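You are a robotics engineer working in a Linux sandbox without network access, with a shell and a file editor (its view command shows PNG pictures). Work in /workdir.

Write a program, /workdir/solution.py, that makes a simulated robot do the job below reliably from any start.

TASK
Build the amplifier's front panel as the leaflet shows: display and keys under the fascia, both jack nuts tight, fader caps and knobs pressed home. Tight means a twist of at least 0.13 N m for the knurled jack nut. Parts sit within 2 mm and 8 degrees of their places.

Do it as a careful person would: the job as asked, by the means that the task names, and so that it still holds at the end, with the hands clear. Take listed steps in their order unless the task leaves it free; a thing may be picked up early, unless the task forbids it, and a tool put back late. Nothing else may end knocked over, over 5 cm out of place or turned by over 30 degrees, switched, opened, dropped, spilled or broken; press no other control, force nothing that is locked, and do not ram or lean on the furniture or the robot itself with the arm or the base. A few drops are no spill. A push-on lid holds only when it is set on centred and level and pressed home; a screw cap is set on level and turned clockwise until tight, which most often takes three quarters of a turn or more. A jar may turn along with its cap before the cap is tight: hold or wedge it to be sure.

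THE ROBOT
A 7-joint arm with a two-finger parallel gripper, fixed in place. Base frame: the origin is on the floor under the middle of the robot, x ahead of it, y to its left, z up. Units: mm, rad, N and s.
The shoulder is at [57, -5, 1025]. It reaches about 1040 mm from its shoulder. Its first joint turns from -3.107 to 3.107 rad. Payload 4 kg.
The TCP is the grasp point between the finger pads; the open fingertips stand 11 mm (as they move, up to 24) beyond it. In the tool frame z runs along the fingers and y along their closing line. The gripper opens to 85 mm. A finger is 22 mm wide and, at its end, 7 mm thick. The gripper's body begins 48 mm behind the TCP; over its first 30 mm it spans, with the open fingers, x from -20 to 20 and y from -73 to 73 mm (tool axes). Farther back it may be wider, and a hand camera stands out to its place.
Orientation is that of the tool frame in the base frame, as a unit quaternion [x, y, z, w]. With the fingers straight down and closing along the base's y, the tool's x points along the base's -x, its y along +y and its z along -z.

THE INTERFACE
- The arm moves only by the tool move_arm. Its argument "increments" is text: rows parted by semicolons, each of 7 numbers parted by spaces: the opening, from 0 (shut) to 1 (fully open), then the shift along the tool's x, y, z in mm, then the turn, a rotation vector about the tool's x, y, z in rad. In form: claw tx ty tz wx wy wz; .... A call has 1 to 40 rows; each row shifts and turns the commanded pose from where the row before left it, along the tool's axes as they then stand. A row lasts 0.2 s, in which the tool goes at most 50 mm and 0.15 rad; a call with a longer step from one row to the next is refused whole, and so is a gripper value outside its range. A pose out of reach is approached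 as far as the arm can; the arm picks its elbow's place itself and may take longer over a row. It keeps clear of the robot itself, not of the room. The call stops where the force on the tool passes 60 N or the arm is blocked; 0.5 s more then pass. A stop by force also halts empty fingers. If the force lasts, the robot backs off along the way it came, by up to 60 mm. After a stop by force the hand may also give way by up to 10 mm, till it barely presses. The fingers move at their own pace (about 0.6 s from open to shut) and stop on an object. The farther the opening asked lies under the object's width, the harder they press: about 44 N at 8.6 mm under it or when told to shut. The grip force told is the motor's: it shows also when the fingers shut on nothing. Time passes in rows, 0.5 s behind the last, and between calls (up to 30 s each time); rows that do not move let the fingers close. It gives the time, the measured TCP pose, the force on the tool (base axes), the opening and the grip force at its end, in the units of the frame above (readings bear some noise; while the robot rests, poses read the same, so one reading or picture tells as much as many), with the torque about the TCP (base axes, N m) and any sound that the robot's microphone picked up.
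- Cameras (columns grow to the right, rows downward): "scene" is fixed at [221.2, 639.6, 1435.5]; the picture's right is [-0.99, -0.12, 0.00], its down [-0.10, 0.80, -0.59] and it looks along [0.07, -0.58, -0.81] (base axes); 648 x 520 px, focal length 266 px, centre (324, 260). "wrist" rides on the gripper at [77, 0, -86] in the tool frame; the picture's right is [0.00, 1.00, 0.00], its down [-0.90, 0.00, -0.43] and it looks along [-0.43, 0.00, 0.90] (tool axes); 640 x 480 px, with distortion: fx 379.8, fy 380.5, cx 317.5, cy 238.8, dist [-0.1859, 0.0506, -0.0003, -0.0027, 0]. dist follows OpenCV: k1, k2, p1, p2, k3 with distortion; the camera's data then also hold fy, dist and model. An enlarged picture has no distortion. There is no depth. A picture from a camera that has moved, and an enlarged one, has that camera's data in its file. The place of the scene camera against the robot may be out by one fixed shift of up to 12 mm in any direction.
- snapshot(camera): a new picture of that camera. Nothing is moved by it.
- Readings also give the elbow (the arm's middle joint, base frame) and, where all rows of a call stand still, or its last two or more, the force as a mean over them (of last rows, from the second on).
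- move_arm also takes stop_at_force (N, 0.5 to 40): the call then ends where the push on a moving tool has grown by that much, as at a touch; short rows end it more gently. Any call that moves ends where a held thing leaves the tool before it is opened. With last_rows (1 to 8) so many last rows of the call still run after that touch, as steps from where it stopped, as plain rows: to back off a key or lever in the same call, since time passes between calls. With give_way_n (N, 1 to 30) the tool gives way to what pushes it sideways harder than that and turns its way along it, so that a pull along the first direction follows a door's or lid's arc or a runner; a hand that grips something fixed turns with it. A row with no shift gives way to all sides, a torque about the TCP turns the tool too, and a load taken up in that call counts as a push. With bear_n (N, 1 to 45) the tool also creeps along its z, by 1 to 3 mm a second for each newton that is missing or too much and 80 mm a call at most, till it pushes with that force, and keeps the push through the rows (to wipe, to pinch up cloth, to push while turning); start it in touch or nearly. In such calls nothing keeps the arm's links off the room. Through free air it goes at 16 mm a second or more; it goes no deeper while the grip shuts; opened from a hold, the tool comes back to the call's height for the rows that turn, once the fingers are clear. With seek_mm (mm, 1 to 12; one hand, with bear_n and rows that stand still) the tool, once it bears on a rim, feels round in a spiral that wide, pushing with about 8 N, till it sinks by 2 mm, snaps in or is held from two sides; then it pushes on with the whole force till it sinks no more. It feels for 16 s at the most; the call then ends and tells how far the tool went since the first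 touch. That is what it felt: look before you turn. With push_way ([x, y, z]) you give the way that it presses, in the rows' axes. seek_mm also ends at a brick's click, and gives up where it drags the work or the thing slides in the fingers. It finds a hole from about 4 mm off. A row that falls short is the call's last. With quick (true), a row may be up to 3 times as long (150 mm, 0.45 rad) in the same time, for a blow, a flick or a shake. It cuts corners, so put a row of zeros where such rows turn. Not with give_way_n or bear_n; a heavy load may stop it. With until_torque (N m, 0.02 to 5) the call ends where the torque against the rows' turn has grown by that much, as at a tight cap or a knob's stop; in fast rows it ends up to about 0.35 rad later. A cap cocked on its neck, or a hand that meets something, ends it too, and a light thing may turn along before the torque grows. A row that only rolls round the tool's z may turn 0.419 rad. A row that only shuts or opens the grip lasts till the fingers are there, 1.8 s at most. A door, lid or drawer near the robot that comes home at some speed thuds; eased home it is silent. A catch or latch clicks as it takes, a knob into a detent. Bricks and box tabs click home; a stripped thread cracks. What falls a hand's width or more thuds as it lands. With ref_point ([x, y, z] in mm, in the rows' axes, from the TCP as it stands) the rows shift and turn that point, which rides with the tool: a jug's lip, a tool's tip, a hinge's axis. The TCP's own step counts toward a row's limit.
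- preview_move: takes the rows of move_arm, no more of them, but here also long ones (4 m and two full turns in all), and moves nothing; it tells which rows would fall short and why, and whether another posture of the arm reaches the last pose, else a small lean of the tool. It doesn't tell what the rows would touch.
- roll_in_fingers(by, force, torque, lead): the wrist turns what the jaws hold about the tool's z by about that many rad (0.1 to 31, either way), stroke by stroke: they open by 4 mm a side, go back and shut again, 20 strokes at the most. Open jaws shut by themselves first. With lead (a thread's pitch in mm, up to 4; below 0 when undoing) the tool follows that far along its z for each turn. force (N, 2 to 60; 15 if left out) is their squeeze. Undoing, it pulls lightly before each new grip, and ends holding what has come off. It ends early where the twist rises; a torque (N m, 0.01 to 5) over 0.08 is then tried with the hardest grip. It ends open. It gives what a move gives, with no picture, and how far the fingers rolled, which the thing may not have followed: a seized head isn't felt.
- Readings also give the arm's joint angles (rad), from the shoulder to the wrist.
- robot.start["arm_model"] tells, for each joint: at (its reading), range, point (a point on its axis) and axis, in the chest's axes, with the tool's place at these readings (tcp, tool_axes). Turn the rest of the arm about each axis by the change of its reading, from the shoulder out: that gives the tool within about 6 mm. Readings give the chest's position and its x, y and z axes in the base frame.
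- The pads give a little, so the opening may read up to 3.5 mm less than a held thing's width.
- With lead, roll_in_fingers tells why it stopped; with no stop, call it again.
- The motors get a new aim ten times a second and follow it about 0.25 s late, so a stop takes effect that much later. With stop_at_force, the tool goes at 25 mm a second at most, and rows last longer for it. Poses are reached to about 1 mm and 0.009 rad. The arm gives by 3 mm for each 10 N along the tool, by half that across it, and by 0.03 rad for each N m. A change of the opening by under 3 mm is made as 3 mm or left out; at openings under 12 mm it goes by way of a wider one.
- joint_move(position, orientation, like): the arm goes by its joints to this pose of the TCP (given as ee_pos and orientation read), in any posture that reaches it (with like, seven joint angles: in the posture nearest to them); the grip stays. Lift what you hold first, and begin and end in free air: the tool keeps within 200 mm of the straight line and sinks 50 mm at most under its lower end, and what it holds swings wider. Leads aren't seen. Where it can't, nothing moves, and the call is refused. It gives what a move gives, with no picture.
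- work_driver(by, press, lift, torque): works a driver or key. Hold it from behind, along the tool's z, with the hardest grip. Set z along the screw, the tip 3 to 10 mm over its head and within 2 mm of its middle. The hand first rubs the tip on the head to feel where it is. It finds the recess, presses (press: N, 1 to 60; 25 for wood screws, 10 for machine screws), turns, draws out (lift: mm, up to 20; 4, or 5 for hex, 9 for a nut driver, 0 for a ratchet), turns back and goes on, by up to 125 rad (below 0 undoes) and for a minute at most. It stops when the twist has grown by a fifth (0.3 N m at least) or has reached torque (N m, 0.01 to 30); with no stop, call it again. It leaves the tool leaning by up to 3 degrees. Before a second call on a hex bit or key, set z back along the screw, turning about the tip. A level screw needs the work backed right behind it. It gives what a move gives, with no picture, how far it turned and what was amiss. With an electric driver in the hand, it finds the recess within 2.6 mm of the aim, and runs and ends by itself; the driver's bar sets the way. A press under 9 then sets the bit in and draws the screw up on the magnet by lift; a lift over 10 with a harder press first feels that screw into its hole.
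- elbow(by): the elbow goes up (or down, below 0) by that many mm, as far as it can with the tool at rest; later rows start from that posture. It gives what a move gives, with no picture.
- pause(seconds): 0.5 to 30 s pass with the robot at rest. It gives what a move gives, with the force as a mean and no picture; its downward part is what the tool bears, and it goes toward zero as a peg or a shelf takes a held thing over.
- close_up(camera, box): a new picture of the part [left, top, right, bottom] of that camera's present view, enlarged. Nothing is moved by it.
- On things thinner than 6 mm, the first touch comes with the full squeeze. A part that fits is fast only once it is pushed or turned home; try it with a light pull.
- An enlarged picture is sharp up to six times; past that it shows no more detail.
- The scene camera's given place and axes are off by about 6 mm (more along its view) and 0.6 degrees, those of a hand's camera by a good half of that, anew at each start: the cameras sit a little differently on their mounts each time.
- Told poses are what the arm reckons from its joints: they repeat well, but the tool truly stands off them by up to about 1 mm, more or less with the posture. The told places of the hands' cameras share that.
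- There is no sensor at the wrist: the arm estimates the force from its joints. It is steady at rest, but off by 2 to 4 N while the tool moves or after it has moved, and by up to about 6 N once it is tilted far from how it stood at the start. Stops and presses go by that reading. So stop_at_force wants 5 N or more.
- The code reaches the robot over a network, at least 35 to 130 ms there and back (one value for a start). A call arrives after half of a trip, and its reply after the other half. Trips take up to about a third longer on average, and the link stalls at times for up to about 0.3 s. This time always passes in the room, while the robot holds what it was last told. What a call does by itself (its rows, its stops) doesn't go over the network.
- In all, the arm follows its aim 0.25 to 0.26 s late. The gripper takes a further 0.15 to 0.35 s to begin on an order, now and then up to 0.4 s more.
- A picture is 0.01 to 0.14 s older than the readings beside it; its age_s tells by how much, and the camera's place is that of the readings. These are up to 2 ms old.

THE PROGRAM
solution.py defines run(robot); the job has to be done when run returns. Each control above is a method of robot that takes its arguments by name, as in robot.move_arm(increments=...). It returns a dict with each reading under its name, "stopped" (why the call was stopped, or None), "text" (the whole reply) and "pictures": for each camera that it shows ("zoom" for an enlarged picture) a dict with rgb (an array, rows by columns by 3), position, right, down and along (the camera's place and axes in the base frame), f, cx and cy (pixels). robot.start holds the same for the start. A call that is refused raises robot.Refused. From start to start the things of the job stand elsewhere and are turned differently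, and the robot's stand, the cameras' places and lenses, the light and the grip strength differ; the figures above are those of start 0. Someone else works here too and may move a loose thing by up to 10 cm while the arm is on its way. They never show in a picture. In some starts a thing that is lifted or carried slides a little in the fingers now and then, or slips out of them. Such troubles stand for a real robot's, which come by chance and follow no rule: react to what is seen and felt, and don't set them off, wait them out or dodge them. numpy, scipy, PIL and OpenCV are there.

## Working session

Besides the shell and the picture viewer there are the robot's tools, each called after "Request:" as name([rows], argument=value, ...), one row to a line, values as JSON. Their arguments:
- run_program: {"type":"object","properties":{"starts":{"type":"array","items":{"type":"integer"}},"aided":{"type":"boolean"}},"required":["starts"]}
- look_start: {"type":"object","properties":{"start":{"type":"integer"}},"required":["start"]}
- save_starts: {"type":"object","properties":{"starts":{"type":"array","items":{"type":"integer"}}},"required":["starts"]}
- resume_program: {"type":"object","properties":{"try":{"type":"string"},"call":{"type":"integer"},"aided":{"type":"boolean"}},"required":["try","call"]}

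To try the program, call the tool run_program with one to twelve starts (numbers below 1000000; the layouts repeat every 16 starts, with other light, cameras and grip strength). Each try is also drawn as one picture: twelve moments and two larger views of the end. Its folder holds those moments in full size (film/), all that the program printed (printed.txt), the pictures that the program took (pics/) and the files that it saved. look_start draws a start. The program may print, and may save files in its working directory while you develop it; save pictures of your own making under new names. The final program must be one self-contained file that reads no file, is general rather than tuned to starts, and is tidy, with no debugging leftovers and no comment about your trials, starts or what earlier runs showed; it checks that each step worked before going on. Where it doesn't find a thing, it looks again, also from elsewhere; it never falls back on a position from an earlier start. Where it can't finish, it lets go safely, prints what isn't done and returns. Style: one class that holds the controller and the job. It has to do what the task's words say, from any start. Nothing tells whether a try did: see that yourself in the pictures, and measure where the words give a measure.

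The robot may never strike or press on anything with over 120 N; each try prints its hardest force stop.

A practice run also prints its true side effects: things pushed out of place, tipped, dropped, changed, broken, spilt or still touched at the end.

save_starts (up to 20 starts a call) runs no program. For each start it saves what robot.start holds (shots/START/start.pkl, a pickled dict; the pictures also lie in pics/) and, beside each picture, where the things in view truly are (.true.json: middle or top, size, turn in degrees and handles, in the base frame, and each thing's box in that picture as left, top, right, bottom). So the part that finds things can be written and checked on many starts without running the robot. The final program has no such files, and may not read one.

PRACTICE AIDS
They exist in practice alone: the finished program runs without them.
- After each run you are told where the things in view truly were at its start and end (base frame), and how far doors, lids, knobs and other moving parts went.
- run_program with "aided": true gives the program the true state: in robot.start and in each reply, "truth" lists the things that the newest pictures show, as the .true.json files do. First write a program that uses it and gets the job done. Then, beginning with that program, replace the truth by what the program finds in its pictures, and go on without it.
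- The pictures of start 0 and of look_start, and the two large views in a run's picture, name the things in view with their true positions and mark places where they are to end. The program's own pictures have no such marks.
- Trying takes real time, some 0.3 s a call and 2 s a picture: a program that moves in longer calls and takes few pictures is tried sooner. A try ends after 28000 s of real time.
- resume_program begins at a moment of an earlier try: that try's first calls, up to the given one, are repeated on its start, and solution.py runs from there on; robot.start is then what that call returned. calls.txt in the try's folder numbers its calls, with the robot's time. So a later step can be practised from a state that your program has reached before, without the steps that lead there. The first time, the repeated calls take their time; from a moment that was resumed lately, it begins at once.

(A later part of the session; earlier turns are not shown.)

```bash
cd /workdir; cat dev/p3_vision.py
```

```text
# ---------------------------------------------------------------- pictures

def view_of(picture):
    """A picture with its lens and the pose of its camera, as the robot tells it."""
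    axes = np.array([picture["right"], picture["down"], picture["along"]], float).T
    told = rigid(Rotation.from_matrix(axes).as_matrix(), picture["position"])
    return Record(rgb=np.asarray(picture["rgb"], np.float32), told=told, camera=told, hand=[],
                  focal=np.array([picture["f"], picture.get("fy") or picture["f"]], float),
                  centre=np.array([picture["cx"], picture["cy"]], float),
                  dist=picture.get("dist"), cache={})


def pixels(view, seen):
    """Where points, given in the camera's frame, fall in the picture."""
    depth = np.maximum(seen[..., 2], 1.0)
    x, y = np.clip(seen[..., 0] / depth, -2, 2), np.clip(seen[..., 1] / depth, -2, 2)
    if view.dist is not None:
        k1, k2, p1, p2, k3 = (float(k) for k in view.dist)
        r2 = x * x + y * y
        gain = 1 + r2 * (k1 + r2 * (k2 + r2 * k3))
        x, y = (x * gain + 2 * p1 * x * y + p2 * (r2 + 2 * x * x),
                y * gain + 2 * p2 * x * y + p1 * (r2 + 2 * y * y))
    return np.stack([x * view.focal[0] + view.centre[0], y * view.focal[1] + view.centre[1]], -1)


def project(view, points):
    return pixels(view, carry(inverse(view.camera), points))


def inside(view, spots, margin=0.0):
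    height, width = view.rgb.shape[:2]
    x, y = spots[..., 0], spots[..., 1]
    return (x >= margin) & (x <= width - 1 - margin) & (y >= margin) & (y <= height - 1 - margin)


def blurred(view, sigma):
    sigma = round(max(sigma, 0.7) * 4) / 4
    if sigma not in view.cache:
        view.cache[sigma] = cv2.GaussianBlur(view.rgb, (0, 0), sigma)
    return view.cache[sigma]


def sample(image, spots):
    spots = spots.astype(np.float32)
    return cv2.remap(image, spots[..., 0], spots[..., 1], cv2.INTER_LINEAR, None, cv2.BORDER_REPLICATE)


def colours_at(view, points):
    """The colours at an array (rows by columns) of points, and where the view holds them."""
    spots = project(view, points)
    clear = inside(view, spots, 1)
    if view.hand:
        clear[clear] = ~hidden(points[clear], view.camera[:3, 3], view.hand)
    return sample(view.rgb, spots), clear


def plan_grid(frame, xs, ys, z):
    x, y = np.meshgrid(xs, ys)
    return carry(frame, np.stack([x, y, np.full(x.shape, z)], -1))


# ---------------------------------------------------------------- fitting edge models

def visible_edges(shape, pose, view, blockers=()):
    edges = shape.edges[facing(shape.edges, carry(inverse(pose), view.camera[:3, 3]))]
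    points = carry(pose, edges[:, :3])
    hulls = moved(shape.hulls, pose) + view.hand + list(blockers)
    return edges[inside(view, project(view, points), 4) & ~hidden(points, view.camera[:3, 3], hulls)]


def match_edges(edges, pose, view, reach):
    """Search across each edge, by reach mm either way, for the picture's own edge."""
    seen = inverse(view.camera) @ pose
    points = carry(seen, edges[:, :3])
    spots = pixels(view, points)
    along = unit(pixels(view, carry(seen, edges[:, :3] + 0.3 * edges[:, 3:6])) - spots)
    across = np.c_[-along[:, 1], along[:, 0]]
    scale = view.focal[0] / points[:, 2]
    span = np.maximum(reach * scale, 1.6)
    image = blurred(view, np.median(span) / 5)
    steps = np.linspace(-1.25, 1.25, 21)
    line = spots[:, None] + (span[:, None] * steps)[..., None] * across[:, None]
    sideways = (along * np.maximum(0.5 * scale, 1)[:, None])[:, None]
    profile = sum(sample(image, line + k * sideways) for k in (-1, -0.5, 0, 0.5, 1)) / 5
    slope = profile[:, 2:] - profile[:, :-2]
    sign = edges[:, 13:14]
    strength = np.where(sign == 0, np.linalg.norm(slope, axis=2), slope.sum(2) * sign / 1.7)
    left, middle, right = strength[:, :-2], strength[:, 1:-1], strength[:, 2:]
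    merit = middle * ((middle >= left) & (middle >= right)) * np.exp(-0.6 * steps[2:-2] ** 2)
    best = (np.arange(len(edges)), merit.argmax(1))
    bend = np.minimum(left[best] - 2 * middle[best] + right[best], -1e-6)
    offset = (steps[2:-2][best[1]] + 0.0625 * (left[best] - right[best]) / bend) * span
    contrast = np.maximum(merit[best], 0) / np.maximum(0.25 * span / scale, 0.15)
    weight = np.where(merit[best] > 1.0, contrast / (contrast + 20), 0)
    return Record(points=edges[:, :3], target=spots + offset[:, None] * across, across=across,
                  scale=scale, weight=weight)


def fit(shape, pose, views, slack, reaches, blockers=(), frame=None):
    """Refine a pose so that the shape's edges lie on those in the views.

    slack is the expected error of the pose along and about the axes of the frame (its own, if none).
    Gives the pose and the share of the shape's edges that the views bear out.
    """
    frame = pose if frame is None else frame

    def unpack(x):
        return frame @ motion(x * slack) @ inverse(frame) @ pose

    def misses(x):
        return np.concatenate([((project(view, carry(unpack(x), m.points)) - m.target) * m.across).sum(1) / m.scale
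                               for view, m in matches])

    x = np.zeros(6)
    body = pose
    for reach in reaches:
        shown = [(view, visible_edges(shape, body, view, blockers)) for view in views]
        matches = [(view, match_edges(edges, body, view, reach)) for view, edges in shown if len(edges)]
        if sum(len(m.weight) for _, m in matches) < 12:
            return Record(pose=body, support=0.0, count=0)
        trust = np.concatenate([m.weight for _, m in matches])
        miss = misses(x)
        slopes = np.stack([(misses(x + 1e-3 * e) - miss) / 1e-3 for e in np.eye(len(x))], 1)
        step = np.zeros(len(x))
        for spread in (0.8, 0.5, 0.35, 0.25, 0.25):
            weight = trust / (1 + ((miss + slopes @ step) / (spread * reach)) ** 2) ** 2 / (0.3 + 0.4 * reach) ** 2
            normal = slopes.T @ (slopes * weight[:, None]) + np.eye(len(x))
            step = -np.linalg.solve(normal, slopes.T @ (weight * miss) + x)
        x = x + step
        body = unpack(x)
    agree = (trust > 0.15) & (np.abs(misses(x)) < 0.5 * reaches[-1])
    return Record(pose=body, support=float(agree.mean()), count=int(agree.sum()))


def slope_maps(view, sigma):
    key = ("slopes", round(max(sigma, 1.0) * 2) / 2)
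    if key not in view.cache:
        image = blurred(view, key[1])
        gx, gy = [cv2.Sobel(image, cv2.CV_32F, *d) * np.float32(key[1] / 8) for d in ((1, 0), (0, 1))]
        maps = [(gx * gx).sum(2), (gx * gy).sum(2), (gy * gy).sum(2), gx.sum(2), gy.sum(2)]
        view.cache[key] = [np.pad(m, 1).ravel() for m in maps]
    return view.cache[key]


def edge_scores(shape, pose, shifts, view, blur, most, blockers):
    """How well the shape's edges lie on edges of the view, for each small shift of a pose."""
    seen = inverse(view.camera) @ pose
    if blockers is None:
        edges = shape.edges[facing(shape.edges, inverse(seen)[:3, 3])]
    else:
        edges = visible_edges(shape, pose, view, blockers)
    edges = edges[::1 + len(edges) // most]
    points = carry(seen, edges[:, :3])
    probes = [np.zeros(3), *view.camera[:3, :3], edges[:, 3:6] @ seen[:3, :3].T]
    spots, *others = pixels(view, np.array([points + probe for probe in probes]))
    slopes = np.array(others) - spots
    height, width = view.rgb.shape[:2]
    column, row = [np.clip(spots[:, k] + 1.5 + shifts @ slopes[:3, :, k], 0, limit + 1).astype(np.int32)
                   for k, limit in enumerate((width, height))]
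    cells = row * (width + 2) + column
    xx, xy, yy, lx, ly = [m.take(cells) for m in slope_maps(view, blur * view.focal[0] / max(seen[2, 3], 60))]
    tx, ty = unit(slopes[3]).T.astype(np.float32)
    across = np.abs(xx * (ty * ty) - xy * (2 * tx * ty) + yy * (tx * tx))
    merit = np.maximum(np.sqrt(across) - 1.5 * np.sqrt(np.abs(xx + yy - across)), 0)
    merit *= edges[:, 13].astype(np.float32) * (ly * tx - lx * ty) >= 0
    return (merit / (merit + 8)).sum(1) / (len(edges) + 4)


def search(shape, poses, shifts, views, blur, most=160, blockers=None):
    """The best of the poses, each tried with all the shifts, at a blur in mm."""
    scores = np.array([np.mean([edge_scores(shape, pose, shifts, view, blur, most, blockers) for view in views], 0)
                       for pose in poses])
    best, offset = np.unravel_index(scores.argmax(), scores.shape)
    return Record(pose=shift(*shifts[offset]) @ poses[best], score=float(scores.max()))


def grid(limit, step, heights=(0,)):
    """Shifts in a level square, at some heights."""
    return np.array(list(itertools.product(span(limit, step), span(limit, step), heights)), float)


def spun(pose, turns, centre=(0, 0, 0)):
    """The pose turned by each of the angles about an upright line through a point of its own."""
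    pivot = shift(*carry(pose, centre))
    return [pivot @ turn(z=angle) @ inverse(pivot) @ pose for angle in turns]


def span(limit, step):
    return np.arange(-round(limit / step), round(limit / step) + 1) * step


# ---------------------------------------------------------------- finding things

def best_match(evidence, xs, ys, pattern, limit, angles):
    """The level pose at which pattern(x, y), which ends within limit, best fits a map of evidence."""
    cell = xs[1] - xs[0]
    x, y = np.meshgrid(span(limit, cell), span(limit, cell))
    best = Record(score=-np.inf)
    for angle in angles:
        weights = pattern(x * math.cos(angle) + y * math.sin(angle), y * math.cos(angle) - x * math.sin(angle))
        scores = cv2.filter2D(evidence.astype(np.float32), -1, weights / np.abs(weights).sum(),
                              borderType=cv2.BORDER_CONSTANT)
        _, top, _, (column, row) = cv2.minMaxLoc(scores)
        if top > best.score:
            best = Record(score=top, pose=shift(xs[column], ys[row]) @ turn(z=angle))
    return best


def blueness(rgb):
    return np.clip((rgb[..., 2] - rgb[..., 0]) / (rgb.sum(-1) + 40) / 0.12 + 0.3, -1, 1)


def rough_panel(views):
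    """The rough panel frame: a brown circuit board on a big blue board, on wood."""
    def pattern(x, y):
        weights = np.where((abs(x) < 385) & (abs(y + 95) < 215), -2.0, 0.0)
        weights[(abs(x) < 360) & (abs(y + 95) < 170)] = 1
        weights[(abs(x) < 170) & (y > -175) & (y < 55)] = 0
        weights[(abs(x) < 150) & (abs(y) < 42)] = -4
        return weights

    xs = span(1020, 6.0)
    points = plan_grid(np.eye(4), xs, xs, BENCH_HEIGHT + 8)
    evidence = 0
    for view in views:
        rgb, clear = colours_at(view, points)
        evidence = evidence + blueness(rgb) * clear * (carry(inverse(view.camera), points)[..., 2] > 100)
    return shift(z=BENCH_HEIGHT) @ best_match(evidence, xs, xs, pattern, 490, np.radians(range(0, 360, 2))).pose


def board_in(view, guess, limit):
    """The control board in one view, within limit of a guess."""
    step = limit / 12
    wide = limit > 20
    rough = search(BOARD, spun(guess, span(0.06, 0.015) if wide else [0]),
                   grid(limit, step, span(20, 10) if wide else [0]), [view], 0.8 * step, 300, ())
    return fit(BOARD, rough.pose, [view], (5, 5, 8, 0.008, 0.008, 0.02), (4, 3, 2, 1.5, 1))


def hand_eye(views, boards, panel):
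    """The level panel frame and the error of the camera's mount that best explain the boards seen."""
    corners = np.array(list(itertools.product((-120, 120), (-40, 40), (20, 55))), float)
    slack = np.array([3, 3, 3, 0.008, 0.008, 0.008])

    def unpack(x):
        return shift(*panel[:3, 3] + x[:3]) @ turn(z=heading(panel) + x[3] / 200), motion(x[4:] * slack)

    def misses(x):
        frame, error = unpack(x)
        return np.concatenate([x[4:]] + [
            (pixels(view, carry(inverse(view.told @ error) @ frame, corners))
             - project(view, carry(board.pose, corners))).ravel() for view, board in zip(views, boards)])

    return unpack(least_squares(misses, np.zeros(10), loss="soft_l1").x)
```

```bash
cd /workdir; cat dev/p3b_find.py dev/p3c_room.py
```

```text
def ground_at(x, y):
    """The height of what lies under a place of the panel frame."""
    for body in (FOAM, JOB_BOARD):
        low, high = body.corners[0].min(0), body.corners[0].max(0)
        if low[0] < x < high[0] and low[1] < y < high[1]:
            return high[2]
    return BENCH_TOP


def resting(kind, rest):
    """The part's pose when it is turned by rest and lies centred on the plane z = 0."""
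    corners = carry(turn(*rest), np.vstack(kind.shape.corners))
    x, y, _ = (corners.min(0) + corners.max(0)) / 2
    return shift(-x, -y, -corners[:, 2].min()) @ turn(*rest)


def middle_of(thing):
    return carry(thing.pose, thing.kind.middle * UP)


def board_blue(view, panel):
    """The job board's colour in a view."""
    rgb, clear = colours_at(view, plan_grid(panel, span(340, 5), span(150, 5) - 95, 0))
    blue = rgb[clear & (rgb[..., 2] > 1.05 * rgb[..., 0]) & (rgb[..., 2] > rgb[..., 1])]
    return np.median(blue, 0) if len(blue) > 50 else np.array([115, 138, 160], np.float32)


def plan_of(view, panel, covers):
    """The bench from above, and how much each place differs from its surroundings.

    covers are the hulls of the big things whose places are known.
    """
    plan = Record(cell=2.0, z=6.0, eye=carry(inverse(panel), view.camera[:3, 3]), panel=panel, blue=board_blue(view, panel))
    plan.xs, plan.ys = span(460, plan.cell), span(240, plan.cell) - 100
    points = plan_grid(panel, plan.xs, plan.ys, plan.z)
    plan.rgb, plan.clear = colours_at(view, points)
    bare = plan.clear.copy()
    bare[bare] = ~hidden(points[bare], view.camera[:3, 3], covers)
    rgb = np.log(np.where(bare[..., None], plan.rgb, plan.blue) + 20)
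    gaps = []
    for axis in (0, 1):
        padded = np.pad(np.moveaxis(rgb, axis, 0), ((40, 40), (0, 0), (0, 0)), "reflect")
        usual = np.sort([padded[k:k + rgb.shape[axis]] for k in range(0, 81, 8)], 0)[5]
        gaps.append(np.abs(rgb - np.moveaxis(usual, 0, axis)).max(2))
    plan.oddness = np.minimum(np.minimum(*gaps) / 0.35, 1) * bare
    return plan


def odd_spots(plan):
    """The places on the bench where a loose part may lie."""
    on_bench = (np.abs(plan.ys + 98) < 200)[:, None] & (np.abs(plan.xs) < 410)
    oddness = cv2.GaussianBlur(plan.oddness * on_bench, (0, 0), 2.5)
    spots = []
    while oddness.max() > 0.42 and len(spots) < 50:
        row, column = np.unravel_index(oddness.argmax(), oddness.shape)
        spots.append((plan.xs[column], plan.ys[row]))
        cv2.circle(oddness, (int(column), int(row)), 7, 0, -1)
    return spots


def appearance(kind, pose, plan):
    """The likeliest colour of a part at this pose, and how well the plan bears out such a part."""
    corners = np.vstack(kind.shape.corners)
    rays = carry(inverse(plan.panel) @ pose, corners) - plan.eye
    cells = ((plan.eye + rays * (plan.z - plan.eye[2]) / rays[:, 2:])[:, :2] - [plan.xs[0], plan.ys[0]]) / plan.cell
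    whole, core = [cv2.fillConvexPoly(np.zeros(plan.clear.shape, np.uint8), cv2.convexHull(
        np.rint(share * cells + (1 - share) * cells.mean(0)).astype(np.int32)), 1) for share in (1.05, 0.75)]
    red, green, blue = np.log((np.array(cv2.mean(plan.rgb, core)[:3]) + 10) / (plan.blue + 10))
    seen = np.array([red - green, blue - green, (red + green + blue) / 3])
    gaps = {name: np.linalg.norm((seen - COLOURS[name]) * [1, 1, 0.6]) for name in kind.colours}
    colour = min(gaps, key=gaps.get)
    return Record(colour=colour, match=math.exp(-(gaps[colour] / 0.45) ** 4), fill=cv2.mean(plan.oddness, core)[0],
                  whole=plan.clear[whole > 0].all())


def best_lying(kind, rest, spot, view, panel):
    """The best match, near a spot, of a part that lies in one of its ways."""
    limit, step = 14 if kind is VOLUME else 10, 2
    period = 2 * PI if rest[0] % PI or rest[1] else kind.symmetry
    centre = kind.middle * UP
    pose = panel @ shift(*spot, ground_at(*spot)) @ resting(kind, rest)
    turns = np.arange(0, period or 0.1, PI / 10)
    pose = search(kind.shape, spun(pose, turns, centre), grid(limit, step), [view], 0.6 * step, 60).pose
    turns = span(0.16, 0.053) if period else [0]
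    return search(kind.shape, spun(pose, turns, centre), grid(step, step / 3), [view], 0.6)


def things_in(view, plan, thorough):
    """The loose parts that a wide view shows whole; if thorough, also those that have toppled."""
    spots = odd_spots(plan)
    guesses, things = [], []
    for toppled in (False, True)[:1 + thorough]:
        for spot in spots:
            upright = plan.panel @ shift(*spot, ground_at(*spot))
            if any(thing.merit > 0.4 and within(thing, carry(upright, 6 * UP), 10) for thing in things):
                continue
            for kind in SMALL_KINDS:
                if appearance(kind, upright, plan).match < 0.02:
                    continue
                for rest in kind.rests if toppled else [UPRIGHT]:
                    found = best_lying(kind, rest, spot, view, plan.panel)
                    looks = appearance(kind, found.pose, plan)
                    merit = found.score * looks.match * min(1.0, looks.fill / 0.7)
                    guesses.append(Record(kind=kind, colour=looks.colour, pose=found.pose, whole=looks.whole,
                                          merit=merit * (0.8 if toppled else 1)))
            things = []
            for guess in sorted(guesses, key=lambda g: -g.merit):
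                if guess.merit > 0.15 and not any(overlap(guess, thing) for thing in things):
                    things.append(guess)
    return [thing for thing in things if thing.whole]


def refit(thing, view, slack=2.0):
    """The part's pose on the bench, measured again in a close view."""
    return fit(thing.kind.shape, thing.pose, [view], (slack, slack, 0.2, 0.01, 0.01, 0.05 * slack), (2, 1.5, 1, 0.7),
               frame=shift(*middle_of(thing)))


def identify(guess, view, plan):
    """The part that a close view shows where a guess lies, if any."""
    spot = carry(inverse(plan.panel), middle_of(guess))[:2]
    best = Record(merit=0.0)
    for toppled in (False, True):
        for kind in SMALL_KINDS:
            if appearance(kind, plan.panel @ shift(*spot, ground_at(*spot)), plan).match < 0.02:
                continue
            for rest in kind.rests if toppled else [UPRIGHT]:
                found = refit(Record(kind=kind, pose=best_lying(kind, rest, spot, view, plan.panel).pose), view)
                looks = appearance(kind, found.pose, plan)
                merit = found.support * min(1.0, looks.match / 0.6) * (0.92 if toppled else 1)
                note("    id", kind.name, looks.colour, rest, "%.2f %.2f" % (found.support, looks.match))  #D
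                if merit > best.merit:
                    best = Record(kind=kind, colour=looks.colour, pose=found.pose, merit=merit)
        if best.merit > 0.8:
            break
    return best if best.merit > 0.5 else None


def held_in(view, kind, held):
    """A part's pose in the hand: where it was taken, or where it has slid to between the pads."""
    pose = view.tool @ held
    pinch = rigid(view.tool[:3, :3], carry(pose, kind.pinch * UP))
    swings = [pinch @ turn(y=angle) @ inverse(pinch) @ pose for angle in span(0.4, 0.05)]
    slides = np.array(list(itertools.product(span(7, 0.7), [0], span(7, 0.7) + 3))) @ pinch[:3, :3].T
    slid = search(kind.shape, swings, slides, [view], 0.5, blockers=()).pose
    still = fit(kind.shape, pose, [view], (1, 0.7, 0.7, 0.02, 0.02, 0.02), (2, 1.5, 1, 0.7, 0.5), frame=pinch)
    slid = fit(kind.shape, slid, [view], (2, 0.7, 2, 0.02, 0.1, 0.02), (1.5, 1, 1, 0.7, 0.5), frame=pinch)
    note("  held", "%.2f" % still.support, six_of(inverse(pinch) @ still.pose @ inverse(pose) @ pinch) * S, "slid %.2f" % slid.support, six_of(inverse(pinch) @ slid.pose @ inverse(pose) @ pinch) * S)  #D
    found = slid if slid.support > still.support + 0.08 else still
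    keep("held", view, kind=kind.name, pose=found.pose, prior=pose)  #D
    return inverse(view.tool) @ found.pose if found.support > 0.35 else None


def within(thing, point, margin):
    half = np.array(thing.kind.size) / 2
    return np.all(np.abs(carry(inverse(thing.pose), point) - half[2] * UP) < half + margin)


def overlap(a, b):
    return within(a, middle_of(b), 5) or within(b, middle_of(a), 5)


def mosaic(views, panel, xs, ys, z):
    """The bench from above, each place from the nearest view, scaled to the board's blue in it."""
    points = plan_grid(panel, xs, ys, z)
    colours, nearest = np.zeros(points.shape), np.full(points.shape[:2], np.inf)
    for view in views:
        rgb, clear = colours_at(view, points)
        distance = np.linalg.norm(points - view.camera[:3, 3], axis=2)
        clear &= distance < nearest
        colours[clear], nearest[clear] = (rgb[clear] + 10) / (board_blue(view, panel) + 10), distance[clear]
    x, y = np.meshgrid(xs, ys)
    return colours, np.isfinite(nearest) & (y > BENCH_EDGE) & ((abs(x) > 172) | (abs(y) > 56))


def slab(length, width, rim):
    def pattern(x, y):
        outside = np.maximum(abs(x) - length / 2, abs(y) - width / 2)
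        return np.where(outside < 0, 1.0, np.where(outside < rim, -0.5, 0.0))
    return pattern


def rough_display(views, panel):
    """Where a dark grey slab lies."""
    xs, ys = span(420, 2.0), span(220, 2.0) - 110
    colours, known = mosaic(views, panel, xs, ys, 4)
    red, green, blue = np.moveaxis(np.log(colours + 1e-3), -1, 0)
    tint = np.hypot(red - green - 0.12, blue - green + 0.14)
    grey = np.clip(np.minimum((0.15 - green) / 0.15, (0.11 - tint - 0.1 * green) / 0.04), -1, 1)
    grey = cv2.morphologyEx(np.where(known, grey, -1), cv2.MORPH_CLOSE, np.ones((5, 5))) * known
    found = best_match(grey * (abs(xs) < 386), xs, ys, slab(66, 24, 8), 46, np.radians(range(0, 180, 5)))
    x, y = found.pose[:2, 3]
    return panel @ found.pose @ shift(z=ground_at(x, y) - 4)


def rough_fascia(views, panel):
    """Where a big pale plate lies; which way round is left open."""
    xs, ys = span(420, 3.0), span(220, 3.0) - 110
    colours, known = mosaic(views, panel, xs, ys, PLATE)
    red, green, blue = np.moveaxis(np.log(colours + 1e-3), -1, 0)
    pale = np.clip(np.minimum((red - blue - 0.17) / 0.1, (green + 0.25) / 0.15), -1, 1)
    return panel @ best_match(pale * known, xs, ys, slab(320, 88, 14), 186, np.radians(range(0, 180, 2))).pose


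def fascia_in(views, guess):
    """The fascia near a guess, the right way round."""
    fits = []
    for pose in spun(guess, (0, PI)):
        rough = search(FASCIA, spun(pose, span(0.04, 0.01)), grid(12, 1.5), views, 1.5, 300, ())
        fits.append(fit(FASCIA, rough.pose, views, (3, 3, 2, 0.01, 0.01, 0.02), (3, 2, 1.5, 1)))
    return max(fits, key=lambda found: found.support)


def lettering(pose, views):
    """How much more green print shows on the display's left (its digits) and on its right (its unit)."""
    xs = span(27, 0.5)
    points = plan_grid(pose, xs, span(7, 0.5), 17)
    shares = []
    for view in views:
        if unit(view.camera[:3, 3] - points[0, 0]) @ pose[:3, 2] > 0.35:
            rgb, clear = colours_at(view, points)
            greenness = np.log((rgb[..., 1] + 10) / (rgb[..., 0] + 10))
            printed = (greenness > np.percentile(greenness, 30) + 0.15) * clear
            shares.append((printed[:, xs < -8].mean(), printed[:, xs > 8].mean()))
    return np.mean(shares, 0) if shares else None


def display_in(views, guess):
    """The display near a guess, however it lies."""
    centre = shift(z=DISPLAY.middle)
    tries = []
    for roll, pitch in itertools.product(np.arange(0, PI, PI / 10), span(0.4, 0.2)):
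        poses = [guess @ centre @ turn(z=yaw) @ turn(y=pitch) @ turn(x=roll) @ inverse(centre) for yaw in span(0.3, 0.1)]
        tries.append(search(DISPLAY_BODY, poses, grid(15, 3, span(9, 3)), views, 2.0, 50))
    fits = [fit(DISPLAY_BODY, rough.pose, views, (4, 4, 4, 0.2, 0.15, 0.1), (4, 3, 2, 1.5, 1))
            for rough in sorted(tries, key=lambda rough: -rough.score)[:8]]
    body = max(fits, key=lambda found: found.support).pose
    ways = [body @ centre @ turn(*flip) @ inverse(centre) for flip in ((0, 0, 0), (0, 0, PI), (PI, 0, 0), (0, PI, 0))]
    prints = [lettering(pose, views) for pose in ways]
    merits = [0.04 if shares is None else 2 * shares[0] - shares[1] for shares in prints]
    return fit(DISPLAY.shape, ways[int(np.argmax(merits))], views, (1, 1, 1, 0.05, 0.03, 0.03), (1.5, 1, 0.8))


# ---------------------------------------------------------------- room for the hand

@functools.lru_cache(None)
def hand_points(opening):
    """Points on the outside of the fingers, the gripper, its camera and the wrist, in the tool frame."""
    def block(xs, ys, zs, pitch):
        axes = [np.linspace(low, high, 1 + math.ceil(abs(high - low) / pitch)) for low, high in (xs, ys, zs)]
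        return np.array(list(itertools.product(*axes)))

    tip, half = tip_reach(opening), opening / 2
    blocks = [block((-40, 40), (-48, 48), (-300, -70), 40), block((40, 102), (-48, 48), (-125, -68), 16)]
    for side in (-1, 1):
        blocks += [block((-8, 8), (side * half, side * (half + 6.5)), (tip, tip), 2.5),
                   block((-11, 11), (side * half, side * (half + 6.5)), (tip - 2.5, tip - 2.5), 2.5),
                   block((-8, 8), (side * (half + 7), side * (half + 11)), (tip - 6, tip - 6), 2.5),
                   block((-8, 8), (side * (half + 13), side * (half + 13)), (tip - 30, tip - 10), 3),
                   block((-15, 15), (side * (half + 5), side * (half + 19)), (tip - 33, tip - 33), 4),
                   block((-20, 20), (side * half, side * (half + 33)), (-70, tip - 43), 8)]
    return np.vstack(blocks)


def height_map(panel, bodies):
    """The heights over the panel frame, on a 1 mm grid, of the bench and of (shape, pose) bodies on it."""
    room = Record(origin=np.array([-620, -520]), frame=inverse(panel))
    x, y = np.meshgrid(np.arange(1240) + room.origin[0], np.arange(840) + room.origin[1])
    heights = np.where(y < BENCH_EDGE - 10, -200, np.where(abs(x) > 420, 40, BENCH_TOP))
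    heights = np.where(y > 95, 3 * (y - 90), heights).astype(np.float32)
    bodies = [(JOB_BOARD, panel), (FOAM, panel), (BOARD, panel), *bodies]
    blocks = [carry(room.frame @ pose, corners) for shape, pose in bodies for corners in shape.corners]
    for corners in sorted(blocks, key=lambda corners: corners[:, 2].max()):
        outline = cv2.convexHull(np.rint(corners[:, :2] - room.origin).astype(np.int32))
        cv2.fillConvexPoly(heights, outline, float(corners[:, 2].max()))
    room.grown = {margin: cv2.dilate(heights, cv2.getStructuringElement(cv2.MORPH_ELLIPSE, (2 * margin + 1,) * 2))
                  for margin in (1, 3, 6)}
    return room


def crowding(room, pose, openings):
    """How close the hand comes to things at a pose; infinite if it would touch."""
    points = carry(room.frame @ pose, np.vstack([hand_points(opening) for opening in openings]))
    column, row = np.rint(points[:, :2] - room.origin).astype(int).clip(0, (1239, 839)).T
    gaps = [(points[:, 2] - heights[row, column]).min() for heights in room.grown.values()]
    return np.inf if gaps[0] < 1.0 else 0.5 * (gaps[1] < 1.0) + 0.1 * (gaps[2] < 1.0) + 0.2 * max(0.0, 2.5 - gaps[0])


def alike(kind, pose):
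    """All the poses in which the part looks the same."""
    return [pose @ turn(z=angle) for angle in np.arange(0, 2 * PI - 0.01, kind.symmetry or PI / 12)]


def grasps_of(kind):
    """The ways to take a part: poses of the tool in the part's frame."""
    for yaw in np.arange(0, (kind.symmetry or 0.1) - 0.01, PI / 2):
        width = kind.size[0] if round(yaw / (PI / 2)) % 2 else kind.size[1]
        for pitch in np.radians(np.arange(-180, 180, 5)):
            pinch = shift(z=kind.middle + (kind.pinch - kind.middle) * math.cos(pitch)) @ pointing_down(yaw, pitch)
            for aside, depth in itertools.product(span(9, 3), (6, 4, 2, 0)):
                yield Record(tool=pinch @ shift(aside, 0, depth - tip_reach(width)), width=width,
                             cost=0.08 * (6 - depth) + 0.1 * abs(aside) + 0.005 * width)


def fascia_grasps():
    """The ways to take the fascia: by a post and the bar of a handle."""
    for x, y, yaw, pitch in itertools.product((-HANDLE_X, HANDLE_X), (-26, 26), (-PI / 2, PI / 2), span(0.3, 0.05)):
        tool = shift(x, y, 9) @ pointing_down(yaw, pitch) @ shift(z=-tip_reach(8))
        yield Record(tool=tool, width=8, cost=0.2 * (y * yaw < 0))


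def free_spots(room, count):
    """The places on the job board that lie farthest from everything else."""
    bare = (np.abs(room.grown[1]) < 0.5).astype(np.uint8)
    bare[-room.origin[1] - 70:] = 0
    clearance = cv2.distanceTransform(bare, cv2.DIST_L2, 5)
    spots = []
    while len(spots) < count and clearance.max() > 22:
        row, column = np.unravel_index(clearance.argmax(), clearance.shape)
        spots.append(room.origin + (column, row))
        cv2.circle(clearance, (int(column), int(row)), 60, 0, -1)
    return spots
```

```bash
cd /workdir; cat dev/p4_arm.py dev/xh.py dev/xa.py
```

```text
# ---------------------------------------------------------------- the arm

FULL_OPENING = 85.0
UPPER_ARM, FOREARM, HAND = 420.8, 314.4, 309.5
NEAR_REACH, FAR_REACH = 272.0, 716.0
CLEAR_HEIGHT = 125.0
TAKE_GAP, RELEASE_GAP = 11, 5
TIGHT_TWIST = 0.16
DOWN = rigid(np.diag([-1.0, 1.0, -1.0]))


def pointing_down(yaw, pitch=0.0):
    """The tool's axes when its camera looks toward yaw; pitch swings the fingers toward the camera."""
    return turn(z=yaw) @ DOWN @ turn(y=pitch)


def increments(poses, claw):
    steps = [six_of(inverse(a) @ b) for a, b in zip(poses, poses[1:])]
    return "; ".join(" ".join(f"{value:.5f}" for value in (claw, *step)) for step in steps)


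class PanelBuilder:
    """Controls the robot and does the job."""

    def __init__(self, robot):
        self.robot = robot
        self.reading = robot.start
        self.aim = self.tool
        self.claw = min(1.0, robot.start["width"] / FULL_OPENING)
        joints = robot.start["arm_model"]["point"]
        self.shoulder = np.array([*joints[0][:2], joints[1][2]]) + robot.start["chest position"]
        self.lens = view_of(robot.start["pictures"]["wrist"])
        self.mounts = [inverse(self.tool) @ self.lens.told]
        self.mount_error = np.eye(4)
        self.panel = self.fascia = self.display = self.load = None
        self.covered = self.snapped = False
        self.unloaded = np.zeros(3)
        self.loose, self.mounted = [], []

    # ------------------------------------------------------------ moving

    @property
    def tool(self):
        return rigid(Rotation.from_quat(self.reading["orientation"]).as_matrix(), self.reading["ee_pos"])

    def wrist_of(self, pose):
        return pose[:3, 3] - HAND * pose[:3, 2] - self.shoulder

    def roll_of(self, pose):
        """About the last joint's angle at a pose: 0 with the camera on the side away from the robot."""
        outward = unit(self.wrist_of(pose) * [1, 1, 0])
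        sideways = np.cross(UP, outward)
        ahead = np.cross(pose[:3, 2], sideways)
        return math.atan2(pose[:3, 0] @ sideways, pose[:3, 0] @ ahead)

    def overreach(self, pose):
        """How far (mm) the wrist would lie too far out, or below 0 too close in."""
        distance = np.linalg.norm(self.wrist_of(pose))
        return distance - np.clip(distance, NEAR_REACH, FAR_REACH)

    def leaned_into_reach(self, pose, pivot):
        axis = unit(np.cross(pivot - self.shoulder, UP))
        swing = shift(*pivot) @ turn(*(axis * 0.01 * np.sign(self.overreach(pose)))) @ shift(*-pivot)
        for _ in range(70):
            if self.overreach(pose) == 0:
                break
            pose = swing @ pose
        return pose

    def posture(self, pose):
        """About the joint angles at a pose, with the elbow straight over the line from shoulder to wrist."""
        x, y, z = wrist = self.wrist_of(pose)
        distance = np.linalg.norm(wrist)
        elbow = math.acos((distance ** 2 - UPPER_ARM ** 2 - FOREARM ** 2) / (2 * UPPER_ARM * FOREARM))
        upper = math.atan2(math.hypot(x, y), z) - math.asin(FOREARM * math.sin(elbow) / distance)
        hand = math.atan2(pose[:2, 2] @ unit(wrist[:2]), pose[2, 2]) % (2 * PI)
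        return [math.atan2(y, x), upper, 0.0, elbow, 0.0, hand - upper - elbow, self.roll_of(pose)]

    def strain(self, pose):
        """How awkward a pose is for the arm; infinite beyond its limits."""
        if self.overreach(pose) or lean(pose @ DOWN) > 1.2:
            return np.inf
        _, _, _, elbow, _, bend, roll = self.posture(pose)
        if abs(bend) > 1.95 or abs(roll) > 2.85:
            return np.inf
        return lean(pose @ DOWN) + 0.04 * roll ** 2 + max(0.0, 0.6 - elbow) + 2 * max(0.0, abs(bend) - 1.75)

    def take_posture(self, pose):
        self.reading = self.robot.joint_move(position=pose[:3, 3].tolist(), like=self.posture(pose),
                                             orientation=Rotation.from_matrix(pose[:3, :3]).as_quat().tolist())
        self.aim = pose

    def yaw_between(self, start, end):
        """The turn about the upright from one pose to another, the way round that the last joint allows."""
        bearings = [math.atan2(*self.wrist_of(pose)[1::-1]) for pose in (start, end)]
        return self.roll_of(end) - self.roll_of(start) + wrap(bearings[1] - bearings[0])

    def path(self, start, end, stride=30.0, swing=0.12):
        """Poses on the line from start to end."""
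        yaw = self.yaw_between(start, end)
        tilt = six_of(end @ inverse(turn(z=yaw) @ start))[3:]
        way = end[:3, 3] - start[:3, 3]
        count = max(1, math.ceil(max(np.linalg.norm(way) / stride, np.linalg.norm(tilt + yaw * UP) / swing)))
        return [rigid((turn(*tilt * t) @ turn(z=yaw * t) @ start)[:3, :3], start[:3, 3] + way * t)
                for t in np.arange(1, count + 1) / count]

    def follow(self, poses, **options):
        """Run the arm's aim through the poses; true if nothing stopped it."""
        for first in range(0, len(poses), 40):
            rows = [self.aim] + poses[first:first + 40]
            self.reading = self.robot.move_arm(increments=increments(rows, self.claw), **options)
            self.snapped |= "snap" in self.reading["text"]
            self.aim = self.tool if self.reading["stopped"] else rows[-1]
            if self.reading["stopped"]:
                return False
        return True

    def move(self, *stations, stride=30.0, swing=0.12, **options):
        """Move through free air, and take the arm's lag into the aim; true if the arm got there."""
        poses = [self.aim]
        for station in stations:
            poses += self.path(poses[-1], station, stride, swing)
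        through = self.follow(poses[1:], **options)
        lag = six_of(inverse(self.aim) @ self.tool)
        astray = np.linalg.norm(lag[:3]) > 4 or np.linalg.norm(lag[3:]) > 0.04
        note("  astray", lag * S, self.reading["joint angles"]) if astray else None  #D
        self.aim = self.aim @ motion(lag * (1 if astray else 0.7))
        return through and not astray

    def settle(self, pose, stride=10.0):
        """Move to a pose and correct what the arm misses it by."""
        for _ in range(4):
            self.move(pose, stride=stride)
            if np.linalg.norm((self.tool - pose)[:3, 3] * [1, 1, 0.4]) < 0.45:
                break

    def travel(self, goal):
        """Go to a pose by way of a height that is clear of everything on the bench."""
        level = max(self.aim[2, 3], goal[2, 3], self.panel[2, 3] + CLEAR_HEIGHT)
        stations = [shift(z=level - pose[2, 3]) @ pose for pose in (self.aim, goal)] + [goal]
        return self.move(*[self.leaned_into_reach(pose, pose[:3, 3]) for pose in stations])

    def set_opening(self, opening):
        self.claw = float(np.clip(opening / FULL_OPENING, 0, 1))
        self.follow([self.aim])

    # ------------------------------------------------------------ looking

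    @property
    def mount(self):
        """The hand camera's pose on the tool, as the robot tells it."""
        return self.mounts[0] @ motion(np.mean([six_of(inverse(self.mounts[0]) @ m) for m in self.mounts], 0))

    def look(self, point=None, width=None, opening=0.0):
        """A picture of the hand camera: all of it, or so many mm round a point."""
        if point is None:
            picture = self.robot.snapshot(camera="wrist")["pictures"]["wrist"]
        else:
            seen = carry(inverse(self.tool @ self.mount @ self.mount_error), point)
            size = np.array(self.lens.rgb.shape[1::-1])
            half = size / 2 * min(1.0, self.lens.focal[0] * width / seen[2] / size[0])
            middle = np.clip(pixels(self.lens, seen), half, size - half)
            box = [int(value) for value in (*(middle - half), *(middle + half))]
            picture = self.robot.close_up(camera="wrist", box=box)["pictures"]["zoom"]
        view = view_of(picture)
        self.mounts.append(inverse(self.tool) @ view.told)
        view.opening = max(opening, self.reading["width"])
        view.tool = view.told @ inverse(self.mount)
        view.camera = view.told @ self.mount_error
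        view.hand = moved(finger_hulls(view.opening, 0.0 if opening else 2.0), view.tool)
        return view

    def viewpoint(self, target, distance, yaw=-PI / 2, pitch=0.0, roll=0.0, rise=0.18):
        """A tool pose that shows a point, so far above the picture's middle; yaw is in the panel frame."""
        pose = rigid(self.panel[:3, :3]) @ pointing_down(yaw, pitch) @ turn(x=roll)
        pose[:3, 3] = target - carry(pose @ self.mount, unit(np.array([0, -rise, 1])) * distance)
        return self.leaned_into_reach(pose, target)

    def find_panel(self):
        """Find the control board, first roughly and then by its edges."""
        views = [view_of(self.robot.start["pictures"]["scene"])]
        for x, distance in ((0, 400), (0, 460), (-120, 420), (120, 420), (0, 360)):
            self.panel = rough_panel(views)
            self.take_posture(self.viewpoint(carry(self.panel, (x, -60, 0)), distance, pitch=0.15))
            views.append(self.look())
            found = board_in(views[-1], board_in(views[-1], self.panel, 54).pose, 12)
            note("panel", round(found.support, 2), six_of(inverse(self.panel) @ found.pose) * S)  #D
            if found.support > 0.62:
                self.panel = found.pose
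                return
        raise RuntimeError("the control board was not found")

    def calibrate(self):
        """Measure how the hand camera truly sits, and the panel frame, from views of the control board."""
        views, boards = [], []
        for distance in (190, 230):
            for yaw, pitch, roll in ((-PI, 0, 0), (-PI / 2, 0, 0.35), (-PI / 2, -0.4, 0), (-PI / 2, 0.3, 0),
                                     (-PI / 2, 0, -0.35), (0, 0, 0), (-PI / 2, 0, 0)):
                self.move(self.viewpoint(carry(self.panel, (0, 0, 30)), distance, yaw, pitch, roll))
                view = self.look()
                board = board_in(view, self.panel, 18)
                note("cal %.2f" % board.support, end=" ")  #D
                if board.support > 0.68:
                    views.append(view)
                    boards.append(board)
            if len(views) >= 5:
                self.panel, self.mount_error = hand_eye(views, boards, self.panel)
                note(six_of(self.panel) * [1, 1, 1, 1e3, 1e3, 57.3], six_of(self.mount_error) * S)  #D
                return
        raise RuntimeError("the control board could not be measured")


import pickle,base64,zlib,time
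np.set_printoptions(precision=2, suppress=True, linewidth=200)
S=np.array([1,1,1,1e3,1e3,1e3])
KINDS={k.name:k for k in SMALL_KINDS+(DISPLAY,)}
LOG=[]; CALLS=[0]
def note(*a,**k): print(*a,flush=True,**k)
def keep(tag,view,**k):
    d={a:b for a,b in vars(view).items() if a not in('rgb','cache')}
    with open('log.pkl','ab') as f: pickle.dump(dict(tag=tag,view=d,**k),f)
    LOG.append(0)
class Counted:
    def __init__(s,robot): s.r=robot; s.start=robot.start; s.Refused=robot.Refused; s.truth=None
    def __getattr__(s,name):
        def call(**k):
            CALLS[0]+=1; r=getattr(s.r,name)(**k)
            odd=[l for l in r['text'].split('\n') if l.startswith('heard') and l!='heard: snap']
            if r['stopped'] and 'until_torque' not in k or odd: note('  ** call',CALLS[0],name,r['stopped'],*odd,'w',r.get('width'),r.get('ee_pos'))
            if r.get('truth') and r.get('pictures'):
                with open('truth.pkl','ab') as f: pickle.dump((CALLS[0],r['truth']),f)
            return r
        return call
class Dev(PanelBuilder):
    skip=0
    def look(self,*a,**k):
        v=PanelBuilder.look(self,*a,**k); v.call=CALLS[0]; return v
    def show(self,pose): return six_of(inverse(self.panel)@pose)*[1,1,1,57.3,57.3,57.3]
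    def stock(self): return ' '.join('%s-%s%s(%.0f,%.0f)%.2f'%(t.colour[:3],t.kind.name[:3],'~'*(lean(t.pose)>.3),*carry(inverse(self.panel),middle_of(t))[:2],t.merit) for t in self.loose)
    def tell(self,p):
        if p is None: return note('  no plan')
        T=[q@p.grasp.tool for q in (p.start,p.goal)]; g=p.grasp.tool
        note("  plan %.2f"%p.cost,p.grasp.width,"lean %.2f %.2f"%tuple(lean(t@DOWN) for t in T),"roll %.2f %.2f"%tuple(self.roll_of(t) for t in T),"tip",carry(g,tip_reach(p.grasp.width)*UP),'to',self.show(p.goal)[:3])
    def prepare(self): self.find_panel(); self.calibrate(); self.survey()
    def checkpoint(self,left):
        n=len(self.steps())-len(left); note('==',n,left[0][0],'call',CALLS[0],'log',len(LOG),'t',self.reading['clock'],'cpu %.0f'%time.process_time())
        d={k:v for k,v in vars(self).items() if k not in('robot','reading','lens','loose','mounted','mounts')}
        d.update(skip=n,calls=CALLS[0],mounts=[self.mount]*30,lens={**vars(self.lens),'rgb':None,'cache':{}},loose=[{**vars(t),'kind':t.kind.name} for t in self.loose],mounted=[(k.name,p) for k,p in self.mounted])
        pickle.dump(d,open('state%d.pkl'%n,'wb'))
def revive(d):
    b=Dev.__new__(Dev); vars(b).update(d); CALLS[0]=d['calls']
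    b.lens=Record(**d['lens']); b.lens.rgb=np.zeros((480,640,3),np.float32)
    b.loose=[Record(**{**t,'kind':KINDS[t['kind']]}) for t in d['loose']]; b.mounted=[(KINDS[k],p) for k,p in d['mounted']]
    return b
def resumed(robot,state):
    b=revive(pickle.loads(zlib.decompress(base64.b64decode(state)))); b.robot=Counted(robot); b.reading=robot.start
    return b
def run(robot):
    Dev(Counted(robot)).build()
```

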